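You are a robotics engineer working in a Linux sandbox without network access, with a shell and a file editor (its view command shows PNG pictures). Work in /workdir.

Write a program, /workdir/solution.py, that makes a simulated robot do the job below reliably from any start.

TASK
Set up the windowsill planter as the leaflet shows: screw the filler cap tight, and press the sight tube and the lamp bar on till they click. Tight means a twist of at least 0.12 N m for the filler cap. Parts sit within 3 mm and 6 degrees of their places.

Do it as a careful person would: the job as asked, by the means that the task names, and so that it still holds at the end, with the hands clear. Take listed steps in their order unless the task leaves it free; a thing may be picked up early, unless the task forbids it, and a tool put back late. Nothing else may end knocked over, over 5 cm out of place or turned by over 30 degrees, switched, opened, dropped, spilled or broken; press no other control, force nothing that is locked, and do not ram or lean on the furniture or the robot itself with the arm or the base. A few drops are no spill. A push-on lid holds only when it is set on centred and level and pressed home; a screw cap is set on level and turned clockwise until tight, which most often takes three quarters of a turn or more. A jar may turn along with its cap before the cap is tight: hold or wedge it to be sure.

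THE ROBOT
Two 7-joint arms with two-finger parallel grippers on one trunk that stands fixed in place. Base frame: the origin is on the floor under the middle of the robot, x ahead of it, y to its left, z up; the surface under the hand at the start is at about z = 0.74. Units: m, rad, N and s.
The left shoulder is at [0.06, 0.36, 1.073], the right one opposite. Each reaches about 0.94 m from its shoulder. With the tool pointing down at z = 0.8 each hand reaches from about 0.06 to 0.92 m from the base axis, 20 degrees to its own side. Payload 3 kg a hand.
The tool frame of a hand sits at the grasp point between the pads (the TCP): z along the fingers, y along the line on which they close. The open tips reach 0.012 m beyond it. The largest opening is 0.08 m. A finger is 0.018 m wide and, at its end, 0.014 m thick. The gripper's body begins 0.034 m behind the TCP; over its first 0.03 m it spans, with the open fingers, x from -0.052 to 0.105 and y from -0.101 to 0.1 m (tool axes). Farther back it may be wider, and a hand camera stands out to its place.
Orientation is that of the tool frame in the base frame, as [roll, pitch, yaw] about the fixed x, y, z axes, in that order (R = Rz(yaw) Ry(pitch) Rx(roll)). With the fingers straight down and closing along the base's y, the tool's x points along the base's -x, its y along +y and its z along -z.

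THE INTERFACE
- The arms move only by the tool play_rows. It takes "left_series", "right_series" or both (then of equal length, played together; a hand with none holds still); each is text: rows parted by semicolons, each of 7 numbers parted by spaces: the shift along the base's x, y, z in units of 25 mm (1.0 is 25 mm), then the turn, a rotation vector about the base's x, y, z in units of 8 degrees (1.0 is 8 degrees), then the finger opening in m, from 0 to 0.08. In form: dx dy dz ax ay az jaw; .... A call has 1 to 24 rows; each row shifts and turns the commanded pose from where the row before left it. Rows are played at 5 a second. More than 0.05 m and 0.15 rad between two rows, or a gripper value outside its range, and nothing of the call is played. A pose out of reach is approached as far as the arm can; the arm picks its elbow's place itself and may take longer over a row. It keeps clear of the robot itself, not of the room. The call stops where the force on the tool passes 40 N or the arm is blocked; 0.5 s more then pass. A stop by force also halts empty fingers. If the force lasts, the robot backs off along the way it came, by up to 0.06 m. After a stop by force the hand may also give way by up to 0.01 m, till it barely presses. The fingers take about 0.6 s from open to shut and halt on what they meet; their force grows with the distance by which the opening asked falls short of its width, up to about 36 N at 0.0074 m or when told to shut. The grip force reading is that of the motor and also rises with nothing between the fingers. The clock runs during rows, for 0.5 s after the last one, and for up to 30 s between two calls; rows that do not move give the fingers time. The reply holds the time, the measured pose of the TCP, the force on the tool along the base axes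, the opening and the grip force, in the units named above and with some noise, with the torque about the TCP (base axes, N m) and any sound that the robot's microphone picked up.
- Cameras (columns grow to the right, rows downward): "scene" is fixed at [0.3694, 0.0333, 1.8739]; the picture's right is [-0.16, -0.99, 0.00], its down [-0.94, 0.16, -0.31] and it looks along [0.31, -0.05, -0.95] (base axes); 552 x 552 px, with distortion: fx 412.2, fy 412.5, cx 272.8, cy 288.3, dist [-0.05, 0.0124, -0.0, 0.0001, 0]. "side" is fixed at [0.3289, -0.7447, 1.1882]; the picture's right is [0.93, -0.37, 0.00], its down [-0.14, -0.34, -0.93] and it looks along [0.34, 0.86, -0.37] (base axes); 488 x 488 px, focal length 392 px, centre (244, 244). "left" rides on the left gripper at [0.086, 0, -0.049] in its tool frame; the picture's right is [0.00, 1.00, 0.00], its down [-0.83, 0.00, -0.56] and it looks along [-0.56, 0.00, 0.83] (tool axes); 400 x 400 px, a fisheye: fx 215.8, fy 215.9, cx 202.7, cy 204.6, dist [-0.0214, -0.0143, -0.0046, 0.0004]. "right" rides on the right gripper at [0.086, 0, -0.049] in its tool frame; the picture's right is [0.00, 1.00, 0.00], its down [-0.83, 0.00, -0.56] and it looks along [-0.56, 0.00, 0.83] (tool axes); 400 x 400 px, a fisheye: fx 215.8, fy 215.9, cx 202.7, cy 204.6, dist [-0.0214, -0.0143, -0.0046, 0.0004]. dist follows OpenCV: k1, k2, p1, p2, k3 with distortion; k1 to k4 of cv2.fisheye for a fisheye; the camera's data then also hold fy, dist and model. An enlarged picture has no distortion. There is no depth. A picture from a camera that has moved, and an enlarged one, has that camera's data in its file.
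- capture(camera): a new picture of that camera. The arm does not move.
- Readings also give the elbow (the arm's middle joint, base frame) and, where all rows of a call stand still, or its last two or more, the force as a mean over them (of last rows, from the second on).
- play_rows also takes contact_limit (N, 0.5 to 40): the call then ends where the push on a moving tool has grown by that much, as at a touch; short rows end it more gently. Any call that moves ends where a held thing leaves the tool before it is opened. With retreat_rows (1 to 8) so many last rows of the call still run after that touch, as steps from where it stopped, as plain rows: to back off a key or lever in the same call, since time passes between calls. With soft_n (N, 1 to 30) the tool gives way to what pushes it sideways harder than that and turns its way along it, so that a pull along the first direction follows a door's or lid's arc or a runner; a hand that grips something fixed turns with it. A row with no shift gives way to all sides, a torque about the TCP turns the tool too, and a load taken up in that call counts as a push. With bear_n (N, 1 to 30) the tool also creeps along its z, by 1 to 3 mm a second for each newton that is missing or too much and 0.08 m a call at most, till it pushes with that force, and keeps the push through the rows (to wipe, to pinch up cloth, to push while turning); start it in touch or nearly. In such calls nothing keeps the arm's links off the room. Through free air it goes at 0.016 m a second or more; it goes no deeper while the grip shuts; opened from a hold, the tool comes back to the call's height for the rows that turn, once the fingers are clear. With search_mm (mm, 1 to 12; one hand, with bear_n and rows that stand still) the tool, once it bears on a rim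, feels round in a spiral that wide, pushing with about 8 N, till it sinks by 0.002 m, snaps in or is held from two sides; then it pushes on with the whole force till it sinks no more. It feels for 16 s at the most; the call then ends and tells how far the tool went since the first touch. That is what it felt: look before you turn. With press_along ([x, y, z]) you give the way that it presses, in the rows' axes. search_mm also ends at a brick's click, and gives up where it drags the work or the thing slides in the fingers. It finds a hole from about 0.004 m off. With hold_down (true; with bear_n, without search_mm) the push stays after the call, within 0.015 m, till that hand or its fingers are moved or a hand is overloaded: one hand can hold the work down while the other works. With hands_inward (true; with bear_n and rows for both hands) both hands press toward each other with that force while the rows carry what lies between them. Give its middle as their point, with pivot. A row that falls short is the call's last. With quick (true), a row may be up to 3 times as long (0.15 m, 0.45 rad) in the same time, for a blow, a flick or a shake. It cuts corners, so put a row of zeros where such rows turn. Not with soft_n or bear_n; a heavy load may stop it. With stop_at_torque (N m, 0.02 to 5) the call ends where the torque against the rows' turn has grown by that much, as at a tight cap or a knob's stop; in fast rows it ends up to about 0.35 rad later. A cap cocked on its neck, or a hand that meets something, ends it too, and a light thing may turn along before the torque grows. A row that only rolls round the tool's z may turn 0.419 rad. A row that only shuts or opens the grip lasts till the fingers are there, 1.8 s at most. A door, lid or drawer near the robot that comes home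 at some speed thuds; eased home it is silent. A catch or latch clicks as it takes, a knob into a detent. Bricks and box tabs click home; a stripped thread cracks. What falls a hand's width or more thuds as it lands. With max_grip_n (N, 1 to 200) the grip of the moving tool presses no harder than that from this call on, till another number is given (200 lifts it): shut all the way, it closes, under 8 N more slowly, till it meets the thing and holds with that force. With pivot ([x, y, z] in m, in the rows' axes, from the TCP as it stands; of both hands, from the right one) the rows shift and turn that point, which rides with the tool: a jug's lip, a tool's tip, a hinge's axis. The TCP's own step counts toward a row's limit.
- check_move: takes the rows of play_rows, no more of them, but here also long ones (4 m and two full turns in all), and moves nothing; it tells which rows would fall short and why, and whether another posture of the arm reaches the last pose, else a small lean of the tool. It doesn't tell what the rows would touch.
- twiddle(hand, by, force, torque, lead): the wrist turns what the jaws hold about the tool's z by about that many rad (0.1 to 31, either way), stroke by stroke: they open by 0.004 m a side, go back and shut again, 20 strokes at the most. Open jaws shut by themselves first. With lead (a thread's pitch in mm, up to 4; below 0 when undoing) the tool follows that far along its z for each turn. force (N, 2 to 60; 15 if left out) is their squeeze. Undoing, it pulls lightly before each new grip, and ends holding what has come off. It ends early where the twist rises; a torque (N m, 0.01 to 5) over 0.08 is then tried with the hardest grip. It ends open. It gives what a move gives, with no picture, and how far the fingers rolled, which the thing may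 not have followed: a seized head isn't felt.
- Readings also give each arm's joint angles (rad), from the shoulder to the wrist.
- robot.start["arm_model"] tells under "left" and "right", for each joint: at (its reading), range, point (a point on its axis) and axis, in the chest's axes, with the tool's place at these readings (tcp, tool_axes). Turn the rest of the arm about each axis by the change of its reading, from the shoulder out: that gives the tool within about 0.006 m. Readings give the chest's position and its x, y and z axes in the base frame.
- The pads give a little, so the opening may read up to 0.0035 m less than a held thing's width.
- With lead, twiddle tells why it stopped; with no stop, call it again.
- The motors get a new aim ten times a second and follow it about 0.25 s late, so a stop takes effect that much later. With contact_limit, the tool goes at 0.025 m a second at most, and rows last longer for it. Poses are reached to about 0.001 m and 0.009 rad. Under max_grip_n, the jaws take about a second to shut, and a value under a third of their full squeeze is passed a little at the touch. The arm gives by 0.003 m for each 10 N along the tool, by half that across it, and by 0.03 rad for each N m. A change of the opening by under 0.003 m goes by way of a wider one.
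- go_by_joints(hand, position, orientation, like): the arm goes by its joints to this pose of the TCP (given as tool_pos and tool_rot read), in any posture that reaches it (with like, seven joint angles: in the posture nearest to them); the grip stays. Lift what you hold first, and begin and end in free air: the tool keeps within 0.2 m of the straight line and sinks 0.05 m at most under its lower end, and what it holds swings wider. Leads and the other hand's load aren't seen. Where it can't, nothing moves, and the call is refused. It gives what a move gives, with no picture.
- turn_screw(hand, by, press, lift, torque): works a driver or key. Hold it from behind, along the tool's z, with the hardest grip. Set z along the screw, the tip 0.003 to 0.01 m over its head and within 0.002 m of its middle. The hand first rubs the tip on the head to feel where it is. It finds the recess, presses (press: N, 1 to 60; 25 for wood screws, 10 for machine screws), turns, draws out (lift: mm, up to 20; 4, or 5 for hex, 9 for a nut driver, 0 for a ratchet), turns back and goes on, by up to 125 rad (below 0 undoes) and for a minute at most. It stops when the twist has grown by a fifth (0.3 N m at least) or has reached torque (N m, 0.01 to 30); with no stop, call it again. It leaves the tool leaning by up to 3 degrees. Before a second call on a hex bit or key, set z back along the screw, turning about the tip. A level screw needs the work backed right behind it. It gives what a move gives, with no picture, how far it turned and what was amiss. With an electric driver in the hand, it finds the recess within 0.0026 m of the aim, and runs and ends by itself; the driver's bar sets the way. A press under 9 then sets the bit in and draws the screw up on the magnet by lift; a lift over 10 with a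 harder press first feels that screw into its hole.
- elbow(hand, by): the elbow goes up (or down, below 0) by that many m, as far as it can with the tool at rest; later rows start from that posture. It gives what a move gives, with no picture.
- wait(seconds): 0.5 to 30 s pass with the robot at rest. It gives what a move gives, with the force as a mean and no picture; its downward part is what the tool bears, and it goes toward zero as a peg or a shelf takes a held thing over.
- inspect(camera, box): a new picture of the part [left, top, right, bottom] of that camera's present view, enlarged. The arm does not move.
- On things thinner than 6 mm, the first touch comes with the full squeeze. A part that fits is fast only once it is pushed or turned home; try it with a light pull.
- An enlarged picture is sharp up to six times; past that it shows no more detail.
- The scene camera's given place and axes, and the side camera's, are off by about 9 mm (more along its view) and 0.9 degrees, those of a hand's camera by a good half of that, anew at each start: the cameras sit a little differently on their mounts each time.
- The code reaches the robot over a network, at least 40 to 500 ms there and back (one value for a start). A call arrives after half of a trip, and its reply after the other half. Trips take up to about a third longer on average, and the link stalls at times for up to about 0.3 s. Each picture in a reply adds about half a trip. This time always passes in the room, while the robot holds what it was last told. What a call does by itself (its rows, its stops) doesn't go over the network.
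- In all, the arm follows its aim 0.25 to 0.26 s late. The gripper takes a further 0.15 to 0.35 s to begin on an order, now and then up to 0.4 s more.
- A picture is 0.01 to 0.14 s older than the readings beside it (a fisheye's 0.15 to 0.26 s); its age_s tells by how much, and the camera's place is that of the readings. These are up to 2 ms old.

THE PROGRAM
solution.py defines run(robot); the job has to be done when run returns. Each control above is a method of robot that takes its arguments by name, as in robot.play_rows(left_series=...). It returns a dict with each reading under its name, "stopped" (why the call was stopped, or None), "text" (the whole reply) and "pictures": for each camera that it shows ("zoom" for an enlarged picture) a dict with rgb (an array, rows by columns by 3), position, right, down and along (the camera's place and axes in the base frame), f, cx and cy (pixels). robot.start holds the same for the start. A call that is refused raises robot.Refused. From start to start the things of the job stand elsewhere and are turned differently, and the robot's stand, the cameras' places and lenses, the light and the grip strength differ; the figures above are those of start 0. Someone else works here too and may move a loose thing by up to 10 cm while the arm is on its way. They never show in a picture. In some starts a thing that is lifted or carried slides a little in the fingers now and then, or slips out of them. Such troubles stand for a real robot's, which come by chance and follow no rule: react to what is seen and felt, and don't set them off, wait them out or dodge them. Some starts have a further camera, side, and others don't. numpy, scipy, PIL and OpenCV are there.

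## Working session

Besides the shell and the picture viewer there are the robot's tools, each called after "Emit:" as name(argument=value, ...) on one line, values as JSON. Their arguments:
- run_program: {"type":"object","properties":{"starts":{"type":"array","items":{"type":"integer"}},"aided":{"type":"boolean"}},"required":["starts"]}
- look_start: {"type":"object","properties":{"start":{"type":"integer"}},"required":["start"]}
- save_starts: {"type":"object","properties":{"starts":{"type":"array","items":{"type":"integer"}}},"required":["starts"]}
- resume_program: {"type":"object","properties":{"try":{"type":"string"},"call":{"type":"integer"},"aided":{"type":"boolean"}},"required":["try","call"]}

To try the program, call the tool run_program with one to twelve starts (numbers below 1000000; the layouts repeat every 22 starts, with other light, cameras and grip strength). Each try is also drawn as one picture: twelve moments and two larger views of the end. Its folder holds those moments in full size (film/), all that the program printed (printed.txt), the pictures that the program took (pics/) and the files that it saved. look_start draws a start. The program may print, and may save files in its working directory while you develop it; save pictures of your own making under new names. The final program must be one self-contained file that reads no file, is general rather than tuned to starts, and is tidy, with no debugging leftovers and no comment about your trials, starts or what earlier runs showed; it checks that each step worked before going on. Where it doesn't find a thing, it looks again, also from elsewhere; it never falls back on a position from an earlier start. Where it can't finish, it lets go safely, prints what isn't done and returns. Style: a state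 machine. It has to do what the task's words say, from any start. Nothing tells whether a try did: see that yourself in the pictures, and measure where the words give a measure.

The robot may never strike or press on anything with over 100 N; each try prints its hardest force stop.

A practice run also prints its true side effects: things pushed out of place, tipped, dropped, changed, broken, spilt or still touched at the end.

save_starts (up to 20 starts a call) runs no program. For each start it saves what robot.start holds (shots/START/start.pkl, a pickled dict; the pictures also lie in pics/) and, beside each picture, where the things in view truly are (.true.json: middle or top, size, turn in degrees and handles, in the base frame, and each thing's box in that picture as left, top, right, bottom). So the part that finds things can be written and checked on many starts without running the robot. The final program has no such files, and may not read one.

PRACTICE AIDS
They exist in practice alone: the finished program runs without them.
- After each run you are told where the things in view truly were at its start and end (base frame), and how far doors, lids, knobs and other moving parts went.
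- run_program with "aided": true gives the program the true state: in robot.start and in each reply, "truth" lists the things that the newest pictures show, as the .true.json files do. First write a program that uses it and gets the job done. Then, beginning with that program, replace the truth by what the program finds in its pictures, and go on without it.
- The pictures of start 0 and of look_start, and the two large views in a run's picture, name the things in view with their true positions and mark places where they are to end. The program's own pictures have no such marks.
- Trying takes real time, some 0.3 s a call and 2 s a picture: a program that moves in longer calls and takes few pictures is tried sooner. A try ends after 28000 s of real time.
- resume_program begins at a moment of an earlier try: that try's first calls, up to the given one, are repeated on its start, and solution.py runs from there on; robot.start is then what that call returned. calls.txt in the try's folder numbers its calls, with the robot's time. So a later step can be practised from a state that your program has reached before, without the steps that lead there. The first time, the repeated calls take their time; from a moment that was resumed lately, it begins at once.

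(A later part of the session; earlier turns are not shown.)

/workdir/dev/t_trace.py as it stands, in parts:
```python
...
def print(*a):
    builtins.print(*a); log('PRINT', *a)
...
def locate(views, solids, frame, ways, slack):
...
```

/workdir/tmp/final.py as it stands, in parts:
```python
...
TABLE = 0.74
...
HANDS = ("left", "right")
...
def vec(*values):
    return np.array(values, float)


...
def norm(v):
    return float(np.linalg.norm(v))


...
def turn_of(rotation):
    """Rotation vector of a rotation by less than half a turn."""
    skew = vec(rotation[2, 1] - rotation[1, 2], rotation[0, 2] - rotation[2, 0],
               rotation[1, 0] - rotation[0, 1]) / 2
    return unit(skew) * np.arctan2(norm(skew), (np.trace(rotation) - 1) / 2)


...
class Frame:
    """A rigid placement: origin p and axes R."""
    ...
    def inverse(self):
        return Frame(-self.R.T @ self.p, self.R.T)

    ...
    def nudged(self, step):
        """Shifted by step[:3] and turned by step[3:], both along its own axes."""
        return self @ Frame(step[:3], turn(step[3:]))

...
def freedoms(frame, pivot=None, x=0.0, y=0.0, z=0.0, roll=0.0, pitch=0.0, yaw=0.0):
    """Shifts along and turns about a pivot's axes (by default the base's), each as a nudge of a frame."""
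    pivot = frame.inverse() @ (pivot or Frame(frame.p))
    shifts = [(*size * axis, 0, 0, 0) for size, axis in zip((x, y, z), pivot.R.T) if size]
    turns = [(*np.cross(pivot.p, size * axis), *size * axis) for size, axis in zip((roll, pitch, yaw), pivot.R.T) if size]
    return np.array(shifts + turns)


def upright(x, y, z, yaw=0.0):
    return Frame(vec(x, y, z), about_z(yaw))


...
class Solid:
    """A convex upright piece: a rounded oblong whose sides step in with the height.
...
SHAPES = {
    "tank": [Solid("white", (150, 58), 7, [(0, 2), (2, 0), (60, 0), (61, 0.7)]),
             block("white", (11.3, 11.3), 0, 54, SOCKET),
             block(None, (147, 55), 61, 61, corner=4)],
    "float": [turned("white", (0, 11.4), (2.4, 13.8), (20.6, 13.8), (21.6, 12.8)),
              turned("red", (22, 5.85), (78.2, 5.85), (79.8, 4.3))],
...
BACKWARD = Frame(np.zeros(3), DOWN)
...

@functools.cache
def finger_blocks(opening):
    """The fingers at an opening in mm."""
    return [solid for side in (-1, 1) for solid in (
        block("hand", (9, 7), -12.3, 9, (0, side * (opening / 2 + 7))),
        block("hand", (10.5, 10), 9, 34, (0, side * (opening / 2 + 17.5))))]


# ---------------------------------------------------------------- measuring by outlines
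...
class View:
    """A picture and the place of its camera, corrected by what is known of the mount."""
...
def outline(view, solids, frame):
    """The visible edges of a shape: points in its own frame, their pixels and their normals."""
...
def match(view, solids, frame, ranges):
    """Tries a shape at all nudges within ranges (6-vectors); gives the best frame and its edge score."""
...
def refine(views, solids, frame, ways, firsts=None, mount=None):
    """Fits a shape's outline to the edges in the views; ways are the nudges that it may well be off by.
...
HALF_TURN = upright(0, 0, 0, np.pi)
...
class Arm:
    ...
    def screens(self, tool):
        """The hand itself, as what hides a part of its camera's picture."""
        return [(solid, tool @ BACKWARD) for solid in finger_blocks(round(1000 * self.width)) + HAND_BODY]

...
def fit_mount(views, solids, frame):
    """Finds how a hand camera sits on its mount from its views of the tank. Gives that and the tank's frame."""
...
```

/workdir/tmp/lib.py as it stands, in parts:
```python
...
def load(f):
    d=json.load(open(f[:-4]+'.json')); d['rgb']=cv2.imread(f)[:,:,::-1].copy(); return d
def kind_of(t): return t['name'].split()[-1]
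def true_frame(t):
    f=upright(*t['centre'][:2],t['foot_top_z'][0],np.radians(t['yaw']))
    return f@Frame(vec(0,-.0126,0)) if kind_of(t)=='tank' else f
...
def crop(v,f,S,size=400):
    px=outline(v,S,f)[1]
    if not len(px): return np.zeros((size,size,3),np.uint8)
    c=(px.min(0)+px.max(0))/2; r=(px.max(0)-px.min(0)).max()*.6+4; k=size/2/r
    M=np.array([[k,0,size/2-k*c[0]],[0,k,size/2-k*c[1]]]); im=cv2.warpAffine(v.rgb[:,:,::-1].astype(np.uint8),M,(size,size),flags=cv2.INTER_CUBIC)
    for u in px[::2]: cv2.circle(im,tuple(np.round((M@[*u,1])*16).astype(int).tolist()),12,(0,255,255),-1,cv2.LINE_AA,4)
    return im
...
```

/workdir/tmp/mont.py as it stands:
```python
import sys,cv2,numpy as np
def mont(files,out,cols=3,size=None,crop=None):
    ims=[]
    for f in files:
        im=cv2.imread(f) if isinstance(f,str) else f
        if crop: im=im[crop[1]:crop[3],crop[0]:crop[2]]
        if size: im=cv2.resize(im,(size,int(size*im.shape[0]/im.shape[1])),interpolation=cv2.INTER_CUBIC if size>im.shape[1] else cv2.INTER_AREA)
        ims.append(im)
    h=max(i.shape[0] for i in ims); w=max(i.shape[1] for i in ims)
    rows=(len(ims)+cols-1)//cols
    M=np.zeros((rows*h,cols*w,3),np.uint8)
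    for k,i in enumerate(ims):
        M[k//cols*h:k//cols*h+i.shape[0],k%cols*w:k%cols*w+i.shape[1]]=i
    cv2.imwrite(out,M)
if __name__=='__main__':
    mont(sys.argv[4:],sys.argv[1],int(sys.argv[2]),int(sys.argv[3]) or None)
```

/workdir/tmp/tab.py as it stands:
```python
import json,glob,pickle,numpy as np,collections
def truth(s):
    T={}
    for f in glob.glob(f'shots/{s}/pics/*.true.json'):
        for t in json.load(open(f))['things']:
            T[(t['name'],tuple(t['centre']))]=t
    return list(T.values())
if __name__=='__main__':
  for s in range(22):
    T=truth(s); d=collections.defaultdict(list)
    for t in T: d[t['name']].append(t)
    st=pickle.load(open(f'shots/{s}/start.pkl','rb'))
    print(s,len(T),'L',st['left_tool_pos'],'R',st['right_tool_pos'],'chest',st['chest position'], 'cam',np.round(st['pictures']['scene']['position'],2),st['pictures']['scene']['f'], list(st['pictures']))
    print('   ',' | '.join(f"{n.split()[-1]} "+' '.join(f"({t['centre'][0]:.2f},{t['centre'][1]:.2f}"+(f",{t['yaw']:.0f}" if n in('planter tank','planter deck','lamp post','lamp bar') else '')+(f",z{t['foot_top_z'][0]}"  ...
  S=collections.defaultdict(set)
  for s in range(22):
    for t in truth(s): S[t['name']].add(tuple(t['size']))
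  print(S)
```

View /workdir/tmp/m1.png

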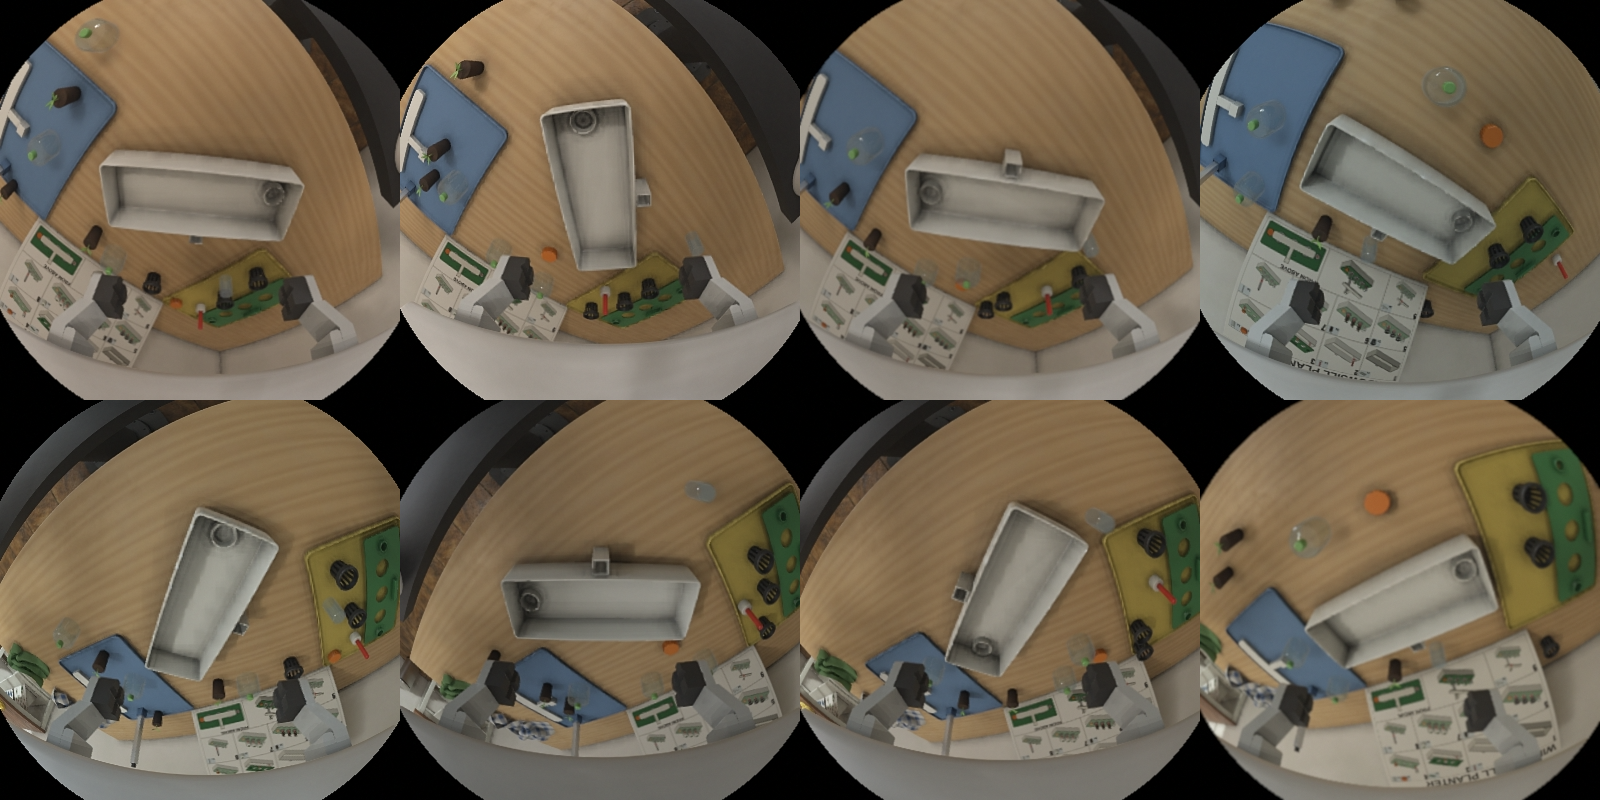

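```bash
cd /workdir; cat > tmp/fits.py <<'E'
from lib import *
def solid(d):
    s=Solid(d['colour'],1000*d['half'],1000*d['corner'],1000*d['profile'],1000*d['at']); return s
def picture(run,number):
    f=glob.glob(f'runs/{run}/pics/{number+1:03d}_*.png'); return f[0]
def view(run,v,mount=None):
    p=dict(v['meta']); p['rgb']=cv2.imread(picture(run,v['number']))[:,:,::-1].copy()
    V=View(p,v['mount'] if mount is None else mount); V.screens=[(solid(s),Frame(*f)) for s,f in v['screens']]; V.truth=v['truth']; V.number=v['number']; return V
def fits(run): return pickle.load(open(f'runs/{run}/fits.pkl','rb'))
def get(run,number,who=None,kind=None):
    for f in fits(run):
        if f['views'][0]['number']==number and (not who or f['who']==who) and (not kind or f['kind']==kind):
            return [view(run,v) for v in f['views']],[solid(s) for s in f['solids']],Frame(*f['frame']),f['ways'],f['slack'],Frame(*f['out']),f
def nearest(truth,kind,p): return min([t for t in truth if kind_of(t)==kind],key=lambda t:norm((vec(*t['centre'])-p)[:2]))
def sheet(ims,cols,out='tmp/m1.png',size=400):
    ims=[cv2.resize(i,(size,size),interpolation=cv2.INTER_AREA) for i in ims]; ims+=[np.zeros_like(ims[0])]*(-len(ims)%cols)
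    cv2.imwrite(out,np.vstack([np.hstack(ims[i:i+cols]) for i in range(0,len(ims),cols)]))
E
cat > tmp/t_flip.py <<'E'
from fits import *
for s in (44,48,49,51,53,55,58,59,60,61,64,65):
    run=f'024_start{s}'; F=[f for f in fits(run) if f['who'] in('fit_mount','<listcomp>')]
    if s==44: print(Counter(f['who'] for f in fits(run)), picture(run,F[0]['views'][0]['number']), F[0]['views'][0]['meta']['position'], json.load(open(picture(run,F[0]['views'][0]['number'])[:-4]+'.json'))['position'])
    for hand in HANDS[::-1]:
        vs={f['views'][0]['number']:f['views'][0] for f in F if hand in picture(run,f['views'][0]['number'])}
        V=[view(run,v) for v in vs.values()]
        T=true_frame([t for v in V for t in v.truth if kind_of(t)=='tank'][0]); T=upright(*T.p[:2],TABLE,T.yaw)
        m,f=fit_mount(V,SHAPES['tank'][::2],T@HALF_TURN); f=f@HALF_TURN
        out=[]
        for g in (f,f@HALF_TURN):
            sc=[]
            for v in V:
                w=copy.copy(v); w.screens=v.screens+[(SHAPES['tank'][0],g)]
                n=len(outline(w,SHAPES['tank'][1:2],g)[0])
                sc.append(match(w,SHAPES['tank'][1:2],g,freedoms(g,x=.001,y=.001))[1])
            out.append(np.array(sc))
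        print(s,hand,len(V),'err',1000*(f.p-T.p)[:2],'true %.2f flipped %.2f'%(out[0].sum(),out[1].sum()),out[0],1000*m)
E
cd tmp; export OMP_NUM_THREADS=1; timeout 550 python3 t_flip.py
```

```text
Traceback (most recent call last):
  File "/workdir/tmp/t_flip.py", line 4, in <module>
    if s==44: print(Counter(f['who'] for f in fits(run)), picture(run,F[0]['views'][0]['number']), F[0]['views'][0]['meta']['position'], json.load(open(picture(run,F[0]['views'][0]['number'])[:-4]+'.json'))['position'])
                                                          ~~~~~~~^^^^^^^^^^^^^^^^^^^^^^^^^^^^^^^^
  File "/workdir/tmp/fits.py", line 5, in picture
    f=glob.glob(f'runs/{run}/pics/{number+1:03d}_*.png'); return f[0]
                                                                 ~^^^
IndexError: list index out of range
```

```bash
cd /workdir/runs/024_start44; ls pics | grep png | head -24 | tr '\n' ' '; head -16 calls.txt | cut -c1-110; head -14 calls.log | cut -c1-90
```

```text
000_left.png 000_right.png 000_scene.png 000_side.png 004_scene.png 005_zoom.png 006_zoom.png 007_zoom.png 008_zoom.png 009_zoom.png 010_zoom.png 013_right.png 015_right.png 018_right.png 020_right.png 023_right.png 025_right.png 028_right.png 034_left.png 036_left.png 039_left.png 041_left.png 044_left.png 046_left.png 1 3.5 s play_rows
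2 7.1 s play_rows
3 7.2 s capture
4 7.4 s inspect
5 7.6 s inspect
6 7.8 s inspect
7 7.9 s inspect
8 8.1 s inspect
9 8.3 s inspect
10 20.4 s play_rows
11 20.6 s capture
12 24.3 s play_rows
13 24.4 s capture
14 28.3 s play_rows
15 28.4 s capture
16 33.1 s play_rows
1 3.5 real 3.5 go<move<park<survey l rows 14 [ 288.4  568.2 1047.7] h 0.30 F [-0.1  0.2  0
2 7.1 real 3.5 go<move<park<survey r rows 15 [ 290.1 -567.4 1049. ] h -0.30 F [ 0.7 -0.6  
3 7.1 real 3.7 survey<state<run<run capture
4 7.1 real 3.0 survey<state<run<run inspect
5 7.1 real 1.8 survey<state<run<run inspect
6 7.1 real 2.0 survey<state<run<run inspect
7 7.1 real 2.1 survey<state<run<run inspect
8 7.1 real 2.1 survey<state<run<run inspect
9 7.1 real 1.5 survey<state<run<run inspect
10 20.4 real 9.9 go<move<travel<calibrate r rows 24 [ 628.4   57.6 1008.4] h 0.63 F [-0.2 
11 20.4 real 2.6 calibrate<state<run<run capture
12 24.3 real 2.9 go<move<travel<calibrate r rows 10 [621.9  -8.8 968.6] h 0.22 F [-0.7 -0.
13 24.3 real 1.6 calibrate<state<run<run capture
14 28.3 real 3.7 go<move<travel<calibrate r rows 16 [687.9 108.9 884.1] h -0.89 F [-0.7 -0
```

```bash
cd /workdir; python3 - <<'E'
s=open('tmp/fits.py').read()
s=s.replace("""def picture(run,number):
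    f=glob.glob(f'runs/{run}/pics/{number+1:03d}_*.png'); return f[0]
""","""@functools.cache
def index(run):
    calls=[int(l.split()[0]) for l in open(f'runs/{run}/calls.log') if l.split()[-1] in('capture','inspect')]
    files=[f for f in sorted(glob.glob(f'runs/{run}/pics/*.png'),key=lambda f:int(os.path.basename(f).split('_')[0])) if '/000_' not in f]
    if len(calls)!=len(files): print('count differs',run,len(calls),len(files))
    return dict(zip(calls,files))
def picture(run,number): return index(run)[number]
""")
open('tmp/fits.py','w').write(s)
E
cd tmp; export OMP_NUM_THREADS=1; timeout 550 python3 t_flip.py
```

```text
Counter({'fit_mount': 42, 'refresh': 40, 'measure_tank': 28, 'pick': 14, 'see_held': 14, 'see_seated': 14}) runs/024_start44/pics/013_right.png [0.56 0.01 1.06] [0.5576, 0.0073, 1.0572]
44 right 7 err [-2.16  0.25] true 4.29 flipped -0.60 [0.57 0.69 0.8  0.   0.81 0.7  0.71] [  0.1    1.03  -4.18 -14.    -1.98   1.9 ]
44 left 7 err [-1.49 -0.31] true 4.37 flipped -0.86 [0.47 0.7  0.87 0.   0.73 0.72 0.87] [-1.65  0.69 -1.06  3.26  6.01  1.44]
48 right 7 err [0.76 1.66] true 3.81 flipped -0.81 [0.43 0.41 0.75 0.   0.75 0.59 0.88] [ 0.47 -2.62  0.1   3.09 -8.48 -7.92]
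48 left 7 err [0.14 0.54] true 4.58 flipped 0.16 [0.31 0.54 0.82 0.51 0.81 0.89 0.71] [ 2.05 -4.59 -2.27  7.71 -1.71 -2.85]
49 right 7 err [-1.25 -1.18] true 5.17 flipped -0.62 [0.78 0.86 0.95 0.68 0.89 0.5  0.52] [-2.07  5.39 -8.05  5.18 -0.93 -5.27]
49 left 7 err [-0.73 -0.25] true 5.34 flipped -0.55 [0.82 0.73 0.92 0.7  0.92 0.56 0.69] [ 4.18  4.17 -2.18  5.06  2.69  7.05]
51 right 7 err [-1.18  0.33] true 4.91 flipped -0.73 [0.89 0.89 0.63 0.84 0.33 0.54 0.79] [ -4.23  -0.71  -1.84   7.92   6.95 -10.51]
51 left 7 err [-0.76 -0.89] true 4.32 flipped -0.97 [0.41 0.61 0.94 0.49 0.73 0.54 0.59] [-0.81  3.89 -1.06  6.27 -5.07 -2.6 ]
53 right 7 err [-1.47 -1.81] true 4.59 flipped -0.11 [0.76 0.56 0.77 0.   0.77 0.82 0.9 ] [ 4.67  1.89  6.92 -1.94  7.05  0.63]
53 left 7 err [-0.86 -0.76] true 4.19 flipped -0.10 [0.61 0.47 0.88 0.   0.75 0.6  0.88] [ 2.8   2.04 -7.14  5.62  1.67  2.04]
55 right 7 err [1.22 0.11] true 4.49 flipped -0.21 [0.82 0.54 0.74 0.   0.75 0.76 0.89] [ 1.89  1.73 -3.94  0.24 -8.53  5.02]
55 left 7 err [-0.16 -0.56] true 4.49 flipped 0.33 [0.59 0.61 0.87 0.   0.78 0.74 0.89] [  7.92  -0.98  17.52  -4.01   5.76 -14.25]
58 right 7 err [-1.23  0.03] true 4.41 flipped 0.68 [0.59 0.61 0.73 0.   0.76 0.78 0.94] [-0.22  0.14 -0.03 -0.36 -6.57 -1.52]
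58 left 7 err [-0.26 -0.33] true 4.16 flipped 0.41 [0.49 0.52 0.86 0.   0.69 0.71 0.9 ] [-0.64 -2.92 -3.07 -2.72  9.57  3.76]
59 right 7 err [0.09 0.3 ] true 5.46 flipped -0.21 [0.78 0.8  0.84 0.71 0.87 0.64 0.83] [  1.82  -0.29 -15.29   9.98   1.96  -9.49]
59 left 7 err [-0.02 -0.57] true 5.52 flipped 0.22 [0.75 0.79 0.85 0.66 0.89 0.9  0.68] [ 4.15  1.7  -8.01  3.42 -1.37  1.67]
60 right 7 err [0.64 0.83] true 4.44 flipped -0.10 [0.7  0.49 0.72 0.   0.77 0.85 0.9 ] [ 0.9  -6.01  1.71 -3.42  1.5  -1.5 ]
60 left 7 err [-0.25  0.05] true 3.69 flipped -0.21 [0.41 0.36 0.82 0.   0.54 0.68 0.89] [ 7.49 -9.58  1.55 -4.99  4.93 -5.61]
count differs 024_start61 198 199
61 right 7 err [1.55 0.23] true 4.42 flipped -0.15 [0.58 0.63 0.78 0.   0.8  0.71 0.92] [-0.81 -0.66  7.62  2.73  4.68 -0.82]
61 left 7 err [1.94 0.35] true 3.46 flipped -0.62 [0.64 0.47 0.57 0.   0.61 0.49 0.68] [-0.17  6.1  -3.34 23.22 -4.46  9.61]
64 right 7 err [-1.21  0.06] true 4.48 flipped -0.01 [0.75 0.64 0.73 0.   0.8  0.71 0.85] [-1.18  2.11 -0.5   4.96  8.37 -1.6 ]
64 left 7 err [-0.25 -0.12] true 4.14 flipped -0.05 [0.52 0.51 0.87 0.   0.66 0.68 0.9 ] [ 4.19 -2.63 -8.41 -8.55 -0.76 -0.17]
65 right 7 err [ 0.64 -0.18] true 4.88 flipped 0.39 [0.66 0.71 0.86 0.36 0.87 0.61 0.81] [ 0.38  3.98  3.31 -3.45 -4.45 -5.22]
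65 left 7 err [-0.39 -0.32] true 5.24 flipped 0.14 [0.71 0.74 0.85 0.48 0.86 0.89 0.71] [ -4.08   4.01   2.62  -6.42  -4.36 -10.07]
```

```bash
cd /workdir; cat > tmp/t_cal3.py <<'E'
from fits import *
def calviews(run,hand):
    F=[f for f in fits(run) if f['who']=='fit_mount']
    vs={f['views'][0]['number']:f['views'][0] for f in F if hand in picture(run,f['views'][0]['number'])}
    V=[view(run,v) for v in vs.values()]
    T=true_frame([t for v in V for t in v.truth if kind_of(t)=='tank'][0]); return V,upright(*T.p[:2],TABLE,T.yaw)
if __name__=='__main__':
  ims=[]
  for s,hand in ((51,'right'),(60,'left'),(61,'left')):
    V,T=calviews(f'024_start{s}',hand); S=SHAPES['tank'][::2]
    frame=T; mount=np.zeros(6)
    for slack in (0.03, 0.006, 0.003,0.003,0.003):
        fs = [(v, *locate([v], S, frame, freedoms(frame, None, 0.01, 0.01, 0.01, 0.02, 0.02, 0.05), freedoms(frame, x=slack, y=slack, z=slack / 2, yaw=2 * slack))) for v in V]
        print(s,hand,'sup',np.array([f[2] for f in fs]),'dz',np.array([1000*(f[1].p[2]-frame.p[2]) for f in fs]).round(1))
        clear,firsts=zip(*[(v,f) for v,f,su in fs if su>.7])
        frame,su=refine(clear,S,frame,freedoms(frame,x=.02,y=.02,yaw=.05),firsts,mount)
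        for v in V: v.camera=v.given.nudged(mount)
        print('   ->',1000*mount,'%.2f'%su,1000*(frame.p-T.p))
    ims+=[crop(v,frame,S) for v in V]
  sheet(ims,7,size=280)
E
cd tmp; export OMP_NUM_THREADS=1; timeout 550 python3 t_cal3.py
```

```text
51 right sup [0.93 0.93 0.97 0.88 0.84 0.7  0.6 ] dz [-2.5 -0.6 -1.4 -4.6 -6.8  2.9  2.5]
   -> [-3.18  2.64 -3.27 14.58  2.05 -7.8 ] 0.81 [0.32 1.43 0.  ]
51 right sup [0.94 0.93 0.97 0.88 0.86 0.95 0.87] dz [-0.1  0.1  1.2 -5.   2.2  0.8  0.9]
   -> [  1.81  -0.43  -3.92   9.81 -11.27  -1.63] 0.76 [-0.44 -0.22  0.  ]
51 right sup [0.93 0.93 0.88 0.89 0.86 0.79 0.86] dz [-0.4 -0.8  1.4 -4.6  1.6 -1.7  0.5]
   -> [ -4.23  -0.71  -1.84   7.92   6.95 -10.51] 0.76 [-1.18  0.33  0.  ]
51 right sup [0.94 0.93 0.97 0.88 0.92 0.97 0.87] dz [-1.8 -1.2 -1.  -6.2  2.4  1.  -1. ]
   -> [ -4.59  -0.67  -1.66   8.04   8.66 -11.25] 0.77 [-1.22  0.27  0.  ]
51 right sup [0.94 0.93 0.97 0.88 0.92 0.97 0.86] dz [-2.  -1.3 -1.2 -6.5  2.2  0.9 -1.1]
   -> [ -4.61  -0.69  -1.65   7.96   8.75 -11.24] 0.76 [-1.22  0.27  0.  ]
60 left sup [0.89 0.97 0.81 0.92 0.94 0.92 0.81] dz [ 2.5  3.3 -1.4 -0.9  5.7 -0.3  1.4]
   -> [ 6.85 -5.81  1.66  0.17  4.92 -1.24] 0.77 [ 1.74 -0.93  0.  ]
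60 left sup [0.89 0.97 0.95 0.91 0.94 0.91 0.98] dz [-2.2 -1.9  1.  -6.1  1.3 -5.1  1.6]
   -> [ 7.5  -9.6   1.57 -5.1   4.85 -5.55] 0.84 [-0.26  0.04  0.  ]
60 left sup [0.89 0.97 0.95 0.94 0.94 0.97 0.98] dz [-3.3 -2.6 -0.6 -7.3 -0.6  1.1  0.6]
   -> [ 7.49 -9.58  1.55 -4.99  4.93 -5.61] 0.85 [-0.25  0.05  0.  ]
60 left sup [0.89 0.97 0.95 0.9  0.94 0.97 0.98] dz [-3.2 -2.6 -0.6 -6.9 -0.6  1.1  0.7]
   -> [ 7.49 -9.58  1.56 -5.02  4.9  -5.58] 0.85 [-0.26  0.03  0.  ]
60 left sup [0.89 0.98 0.95 0.9  0.94 0.97 0.98] dz [-3.4 -2.6 -0.6 -6.7 -0.6  1.2  0.6]
   -> [ 7.48 -9.59  1.55 -5.04  4.97 -5.6 ] 0.84 [-0.25  0.05  0.  ]
count differs 024_start61 198 199
61 left sup [0.99 0.97 0.9  0.87 0.92 0.91 0.91] dz [-1.  -2.5 -5.4 -3.8 -1.  -7.8  0.2]
   -> [-0.27  6.1  -3.25 23.18 -4.45  9.73] 0.75 [1.92 0.34 0.  ]
61 left sup [1.   0.97 0.91 0.89 0.92 0.9  0.89] dz [ 0.4 -0.5 -1.  -6.   3.8 -5.4  3.1]
   -> [-0.33  6.13 -3.25 23.27 -4.3   9.82] 0.75 [1.91 0.33 0.  ]
61 left sup [1.   0.98 0.91 0.88 0.91 0.9  0.82] dz [ 0.5 -0.5 -1.  -6.   3.8 -3.6 -0.7]
   -> [-0.17  6.1  -3.34 23.22 -4.46  9.61] 0.75 [1.94 0.35 0.  ]
61 left sup [1.   0.97 0.91 0.88 0.92 0.9  0.83] dz [ 0.5 -0.4 -0.9 -6.   3.8 -3.5 -0.7]
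   -> [-0.17  6.1  -3.35 23.2  -4.49  9.65] 0.74 [1.94 0.34 0.  ]
61 left sup [1.   0.97 0.91 0.86 0.92 0.89 0.82] dz [ 0.5 -0.4 -0.9 -6.   3.8 -3.5 -0.6]
   -> [-0.18  6.09 -3.32 23.18 -4.52  9.68] 0.75 [1.94 0.33 0.  ]
```

View /workdir/tmp/m1.png

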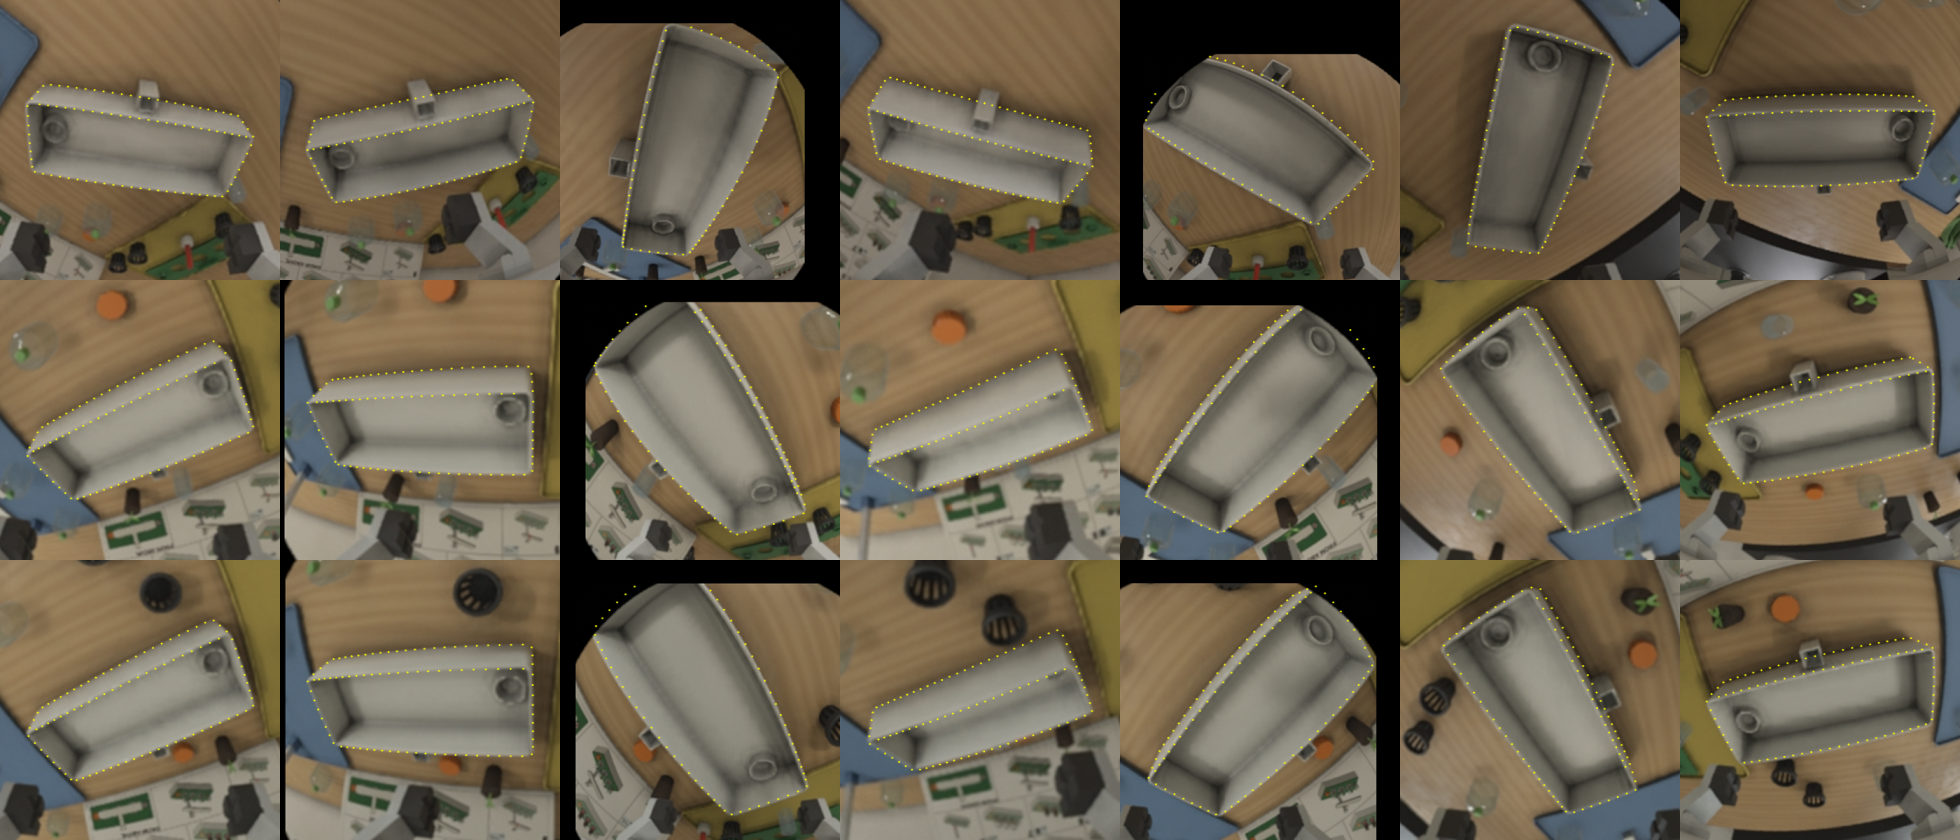

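```bash
cd /workdir; cat > tmp/t_cal4.py <<'E'
from t_cal3 import *
for s in (44,48,49,51,53,55,58,59,60,61,64,65):
  for hand in HANDS[::-1]:
    run=f'024_start{s}'; V,T=calviews(run,hand); S=SHAPES['tank'][::2]
    v=V[0]; yy,xx=np.mgrid[:400,:400]; r=np.hypot(xx-v.centre[0],yy-v.centre[1]); m=np.mean([w.rgb.mean(2) for w in V],0)
    prof=[m[(r>=k)&(r<k+1)].mean() for k in range(190,260)]; edge=190+np.argmax(np.array(prof)<0.3*prof[0])
    m,f=fit_mount(V,S,T)
    sup=[refine([w],S,f,1e-6*np.eye(6))[1] for w in V]
    # the arm's motion between the move's reply and the picture
    L={int(l.split()[0]):l for l in open(f'runs/{run}/calls.log') if l[0].isdigit()}
    eye=View(load(f'runs/{run}/pics/000_{hand}.png'))
    rel=[]
    for w in V:
        tool=w.screens[0][1]@BACKWARD; rel.append(tool.inverse()@w.given)
    d=np.array([1000*norm(q.p-np.median([x.p for x in rel],0)) for q in rel]); a=np.array([1000*norm(turn_of(q.R@rel[0].R.T)) for q in rel])
    print(s,hand[0],'edge',edge,'f %.0f'%v.focal[0],'sup',np.array(sup),'move',d.round(1).max(),a.round(1).max(),'age',[json.load(open(picture(run,w.number)[:-4]+'.json')).get('age_s') for w in V][:2])
E
cd tmp; export OMP_NUM_THREADS=1; timeout 550 python3 t_cal4.py
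```

```text
44 r edge 229 f 216 sup [0.97 0.89 0.93 0.81 0.8  1.   1.  ] move 2.1 5.7 age [0.183, 0.183]
44 l edge 229 f 216 sup [0.74 0.74 0.74 0.77 0.73 0.91 0.92] move 0.5 6.2 age [0.182, 0.187]
48 r edge 229 f 216 sup [0.86 0.75 0.97 0.79 0.92 0.99 0.89] move 2.0 4.8 age [0.185, 0.162]
48 l edge 228 f 216 sup [0.99 0.99 0.88 0.98 0.97 0.99 0.94] move 0.3 4.1 age [0.224, 0.218]
49 r edge 228 f 216 sup [1.   0.84 0.94 0.81 1.   0.82 0.89] move 1.9 3.0 age [0.226, 0.227]
49 l edge 229 f 216 sup [0.88 0.81 0.99 0.65 0.98 0.84 0.87] move 0.4 2.6 age [0.206, 0.206]
51 r edge 229 f 216 sup [0.92 0.86 0.7  0.68 0.3  0.94 0.78] move 1.9 5.0 age [0.175, 0.173]
51 l edge 229 f 216 sup [0.97 0.99 0.97 0.9  0.8  1.   0.98] move 0.5 3.9 age [0.179, 0.178]
53 r edge 229 f 216 sup [0.99 0.77 0.95 0.77 0.98 0.98 0.96] move 2.7 3.5 age [0.212, 0.233]
53 l edge 229 f 216 sup [0.86 0.74 0.97 0.78 0.78 0.97 0.9 ] move 0.6 3.3 age [0.249, 0.233]
55 r edge 229 f 216 sup [0.92 0.81 0.99 0.77 0.77 0.98 0.98] move 2.3 2.4 age [0.181, 0.182]
55 l edge 229 f 216 sup [0.83 0.73 0.68 0.74 0.79 0.95 0.98] move 0.4 3.3 age [0.224, 0.251]
58 r edge 229 f 216 sup [0.78 0.8  0.97 0.84 0.74 1.   0.97] move 2.2 2.3 age [0.182, 0.166]
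58 l edge 229 f 216 sup [0.78 0.74 0.82 0.78 0.79 1.   0.99] move 0.5 2.9 age [0.242, 0.245]
59 r edge 229 f 216 sup [0.96 0.82 1.   0.79 0.98 0.99 0.95] move 1.5 1.9 age [0.181, 0.183]
59 l edge 228 f 216 sup [0.92 0.89 0.87 0.76 1.   0.94 1.  ] move 0.5 1.4 age [0.221, 0.203]
60 r edge 229 f 216 sup [0.91 0.81 0.98 0.77 0.99 0.99 0.93] move 2.7 4.1 age [0.233, 0.21]
60 l edge 229 f 216 sup [0.81 0.74 0.95 0.8  0.79 0.95 0.88] move 0.4 4.9 age [0.23, 0.217]
count differs 024_start61 198 199
61 r edge 229 f 216 sup [0.87 0.75 0.97 0.81 0.99 0.96 0.99] move 1.8 3.2 age [0.179, 0.187]
61 l edge 229 f 216 sup [0.99 0.98 0.44 0.95 0.66 0.6  0.5 ] move 0.3 2.1 age [0.225, 0.24]
64 r edge 229 f 216 sup [0.92 0.81 0.98 0.73 0.82 1.   0.96] move 2.4 3.7 age [0.214, 0.207]
64 l edge 229 f 216 sup [0.85 0.74 1.   0.72 0.65 1.   0.98] move 0.5 2.9 age [0.237, 0.23]
65 r edge 229 f 216 sup [0.94 0.9  0.98 0.84 0.99 0.99 0.94] move 2.5 2.2 age [0.242, 0.227]
65 l edge 228 f 216 sup [0.91 0.86 1.   0.7  0.99 0.97 1.  ] move 0.4 1.8 age [0.173, 0.159]
```

```bash
cd /workdir; cat > tmp/t_mov.py <<'E'
from fits import *
import re
for s in (44,51,53,60):
    run=f'024_start{s}'; L={int(l.split()[0]):l for l in open(f'runs/{run}/calls.log') if l[0].isdigit()}
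    seen={}
    for f in fits(run):
        for v in f['views']:
            if v['number'] in seen or not v['screens']: continue
            tool=Frame(*v['screens'][0][1])@BACKWARD; m=v['meta']
            u,_,vt=np.linalg.svd(np.array([m[k] for k in('right','down','along')],float).T); g=Frame(vec(*m['position']),u@vt)
            seen[v['number']]=(tool.inverse()@g,m.get('model')=='fisheye',L[v['number']-1].split()[5] if v['number']-1 in L else '',L[v['number']].split()[4].split('<')[0])
    for h in 'lr':
        ns=[n for n in seen if seen[n][2]==h]; med=np.median([seen[n][0].p for n in ns],0)
        fish=[n for n in ns if seen[n][1]]; R0=seen[fish[len(fish)//2]][0].R; mr=np.median([turn_of(seen[n][0].R@R0.T) for n in fish],0)
        d={n:(1000*norm(seen[n][0].p-med),1000*norm(turn_of(seen[n][0].R@R0.T)-mr) if seen[n][1] else 0) for n in ns}
        print(s,h,'median %.2f'%np.median([x[0] for x in d.values()]),'rot %.1f'%np.median([d[n][1] for n in fish]),' '.join('#%d %s %.1f/%.0f'%(n,seen[n][3][:5],*x) for n,x in d.items() if x[0]>.7 or x[1]>3))
E
cd tmp; timeout 550 python3 t_mov.py; sed -n 10,24p ../runs/024_start51/calls.log | cut -c1-150; grep -n "calibrate" ../runs/024_start51/calls.log | head -0; python3 -c "
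import json;print(json.load(open('/workdir/runs/024_start44/pics/013_right.json')))"
```

```text
44 l median 0.25 rot 1.4 #39 calib 0.2/5 #100 look_ 0.3/5 #320 look_ 0.4/4 #349 look_ 0.4/4
44 r median 0.99 rot 1.7 #11 calib 0.9/1 #13 calib 1.1/3 #15 calib 2.0/3 #21 calib 0.9/3 #23 calib 2.0/5 #493 look_ 1.5/4 #495 pick 1.5/0 #511 set_a 1.1/0 #522 look_ 1.4/2 #524 pick 1.2/0 #541 align 0.7/1 #550 see_s 0.9/0
51 l median 0.29 rot 1.3 
51 r median 0.52 rot 1.5 #15 calib 1.3/3 #21 calib 1.6/2 #23 calib 1.9/4 #379 pick 1.5/0 #402 look_ 0.8/1 #428 look_ 0.8/2 #444 align 0.8/2
53 l median 0.26 rot 1.0 #42 look_ 1.1/1
53 r median 0.86 rot 1.4 #15 calib 1.5/3 #19 calib 0.9/1 #21 calib 1.3/1 #23 calib 2.4/2 #429 look_ 2.1/2 #431 pick 2.1/0 #446 align 1.3/1 #448 align 1.6/0 #457 align 1.5/2 #459 align 1.4/0 #509 pick 0.9/0 #539 pick 0.8/0 #553 align 1.7/2 #555 align 2.1/0 #564 see_s 1.9/0 #593 look_ 1.2/1 #604 look_ 0.7/1 #619 align 0.8/2 #631 look_ 1.2/1 #633 pick 1.2/1 #641 align 0.7/2 #655 look_ 1.1/2 #657 pick 1.4/1 #669 align 0.9/1 #683 look_ 0.8/2 #685 pick 0.9/2 #712 look_ 1.0/1 #714 pick 1.0/1 #739 look_ 1.2/1 #741 pick 1.3/2 #754 align 0.9/2 #768 look_ 1.0/1 #770 pick 1.2/1 #785 align 0.7/3 #799 look_ 1.0/1 #801 pick 0.9/1 #816 align 0.8/1 #830 look_ 1.3/1 #832 pick 1.2/1 #847 align 0.9/1 #861 look_ 1.1/1 #863 pick 1.2/1 #892 look_ 0.9/2 #894 pick 0.8/1 #908 align 1.0/2 #922 look_ 0.9/2 #924 pick 0.9/1
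60 l median 0.27 rot 1.3 #31 calib 0.3/3 #39 calib 0.1/4 #74 look_ 0.4/3 #76 pick 0.3/3 #168 tight 0.4/3 #364 look_ 0.9/2
60 r median 0.67 rot 1.8 #15 calib 1.6/3 #21 calib 2.1/1 #23 calib 2.7/4
10 25.2 real 10.5 go<move<travel<calibrate r rows 22 [ 440.3   11.8 1009.2] h 0.77 F [-0.3 -0.7  0.8] M [-0.03, 0.01, 0.04] w 79.7  
11 25.2 real 3.2 calibrate<state<run<run capture
12 29.9 real 3.8 go<move<travel<calibrate r rows 11 [428.4 -50.8 970.1] h 0.35 F [-0.1  0.3  0.4] M [0.01, 0.01, -0.02] w 79.7  
13 29.9 real 2.5 calibrate<state<run<run capture
14 34.9 real 4.6 go<move<travel<calibrate r rows 16 [486.1  72.9 886.3] h -0.75 F [ 0.5 -0.4  0.5] M [-0.01, -0.04, 0.01] w 79.7  
15 34.9 real 2.5 calibrate<state<run<run capture
16 40.9 real 4.9 go<move<travel<calibrate r rows 21 [292.4 -28.3 990.7] h 0.96 F [-0.1 -0.5 -0.3] M [0.03, -0.03, -0.02] w 79.7  
17 40.9 real 2.1 calibrate<state<run<run capture
18 45.9 real 4.2 go<move<travel<calibrate r rows 16 [492.8 170.1 903.3] h 1.21 F [0.4 0.2 0.2] M [-0.02, -0.02, 0.02] w 79.7  
19 45.9 real 2.9 calibrate<state<run<run capture
20 51.1 real 4.6 go<move<travel<calibrate r rows 17 [575.8  86.1 994.3] h 2.36 F [0.1 0.5 0.2] M [-0.01, -0.01, -0.04] w 79.7  
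21 51.1 real 2.4 calibrate<state<run<run capture
22 56.3 real 4.3 go<move<travel<calibrate r rows 17 [545.8 130.5 950.5] h -2.57 F [ 0.   1.  -0.1] M [0.0, -0.02, -0.05] w 79.7  
23 56.3 real 3.0 calibrate<state<run<run capture
24 66.9 real 9.2 go<move<park<use r rows 24 [ 362.3 -377.2 1049.4] h 0.80 F [ 0.1  0.  -1. ] M [0.01, 0.03, -0.01] w 79.7  
{'position': [0.5576, 0.0073, 1.0572], 'right': [-0.5875, 0.8092, 0.0006], 'down': [0.6684, 0.4849, 0.5639], 'along': [0.4561, 0.3316, -0.8259], 'f': 215.8, 'cx': 202.7, 'cy': 204.6, 'fy': 215.9, 'dist': [-0.0214, -0.0143, -0.0046, 0.0004], 'model': 'fisheye', 'age_s': 0.183}
```

```bash
cd /workdir; cat > tmp/t_mov.py <<'E'
from fits import *
for s in (44,49,51,53,55,59,60,65):
    run=f'024_start{s}'; L={int(l.split()[0]):l for l in open(f'runs/{run}/calls.log') if l[0].isdigit()}
    seen={}
    for f in fits(run):
        for v in f['views']:
            if v['number'] in seen or not v['screens']: continue
            tool=Frame(*v['screens'][0][1])@BACKWARD; m=v['meta']
            u,_,vt=np.linalg.svd(np.array([m[k] for k in('right','down','along')],float).T); g=Frame(vec(*m['position']),u@vt)
            seen[v['number']]=(tool,g,m.get('model')=='fisheye',L[v['number']-1].split()[5] if v['number']-1 in L else '')
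    for h in 'lr':
        X=[x for x in seen.values() if x[3]==h]
        A=np.vstack([np.hstack([np.eye(3),t.R]) for t,g,*_ in X]); b=np.concatenate([g.p-t.p for t,g,*_ in X])
        sol=np.linalg.lstsq(A,b,rcond=None)[0]; r=(A@sol-b).reshape(-1,3)
        # with a term that grows with the place
        A2=np.vstack([np.hstack([np.eye(3),t.R,np.kron(np.eye(3),(t.p-vec(.6,0,.9))[None])]) for t,g,*_ in X]); s2=np.linalg.lstsq(A2,b,rcond=None)[0]; r2=(A2@s2-b).reshape(-1,3)
        print(s,h,len(X),'delta',1000*sol[:3],'e',1000*sol[3:],'rms',1000*r.std(0),'rms2',1000*r2.std(0))
E
cd tmp; timeout 550 python3 t_mov.py
```

```text
44 l 80 delta [-0.14  0.05 -0.02] e [ 85.99   0.04 -48.71] rms [0.15 0.16 0.14] rms2 [0.15 0.16 0.14]
44 r 16 delta [-1.06  0.62  0.09] e [ 86.04  -0.03 -48.88] rms [0.1  0.17 0.12] rms2 [0.1  0.08 0.11]
49 l 47 delta [-0.1  -0.12 -0.54] e [ 86.    -0.04 -49.29] rms [0.18 0.17 0.15] rms2 [0.18 0.16 0.15]
49 r 79 delta [-0.51 -1.03 -0.58] e [ 85.97   0.02 -49.51] rms [0.18 0.14 0.16] rms2 [0.18 0.14 0.16]
51 l 49 delta [ 0.11 -0.05  0.29] e [ 85.94  -0.01 -48.44] rms [0.17 0.16 0.19] rms2 [0.17 0.16 0.19]
51 r 17 delta [ 0.94 -0.51 -0.1 ] e [ 86.03   0.09 -49.03] rms [0.13 0.15 0.14] rms2 [0.12 0.14 0.14]
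53 l 55 delta [-0.05 -0.08 -0.26] e [ 86.02  -0.   -48.97] rms [0.23 0.18 0.15] rms2 [0.22 0.17 0.14]
53 r 74 delta [-0.92 -0.8   0.08] e [ 85.96   0.01 -48.85] rms [0.16 0.15 0.18] rms2 [0.16 0.14 0.18]
55 l 55 delta [ 0.06  0.06 -0.01] e [ 85.96   0.03 -48.72] rms [0.15 0.19 0.22] rms2 [0.15 0.19 0.21]
55 r 38 delta [1.07 0.64 0.  ] e [ 85.95  -0.   -48.89] rms [0.14 0.14 0.19] rms2 [0.13 0.14 0.18]
59 l 45 delta [ 0.05  0.11 -0.12] e [ 85.98   0.01 -48.85] rms [0.17 0.16 0.17] rms2 [0.17 0.16 0.16]
59 r 50 delta [0.56 0.9  0.05] e [ 84.4    0.03 -46.49] rms [0.14 0.18 0.18] rms2 [0.14 0.18 0.18]
60 l 46 delta [ 0.1   0.09 -0.62] e [ 86.06   0.03 -49.3 ] rms [0.17 0.16 0.18] rms2 [0.16 0.16 0.17]
60 r 7 delta [ 0.76  1.35 -1.59] e [ 86.08  -0.08 -50.58] rms [0.14 0.13 0.12] rms2 [0.06 0.04 0.08]
65 l 44 delta [ 0.16 -0.02 -0.46] e [ 86.02   0.01 -49.16] rms [0.15 0.17 0.13] rms2 [0.15 0.16 0.13]
65 r 81 delta [ 1.43 -0.1  -0.28] e [ 85.95  -0.02 -49.17] rms [0.17 0.14 0.15] rms2 [0.16 0.14 0.14]
```

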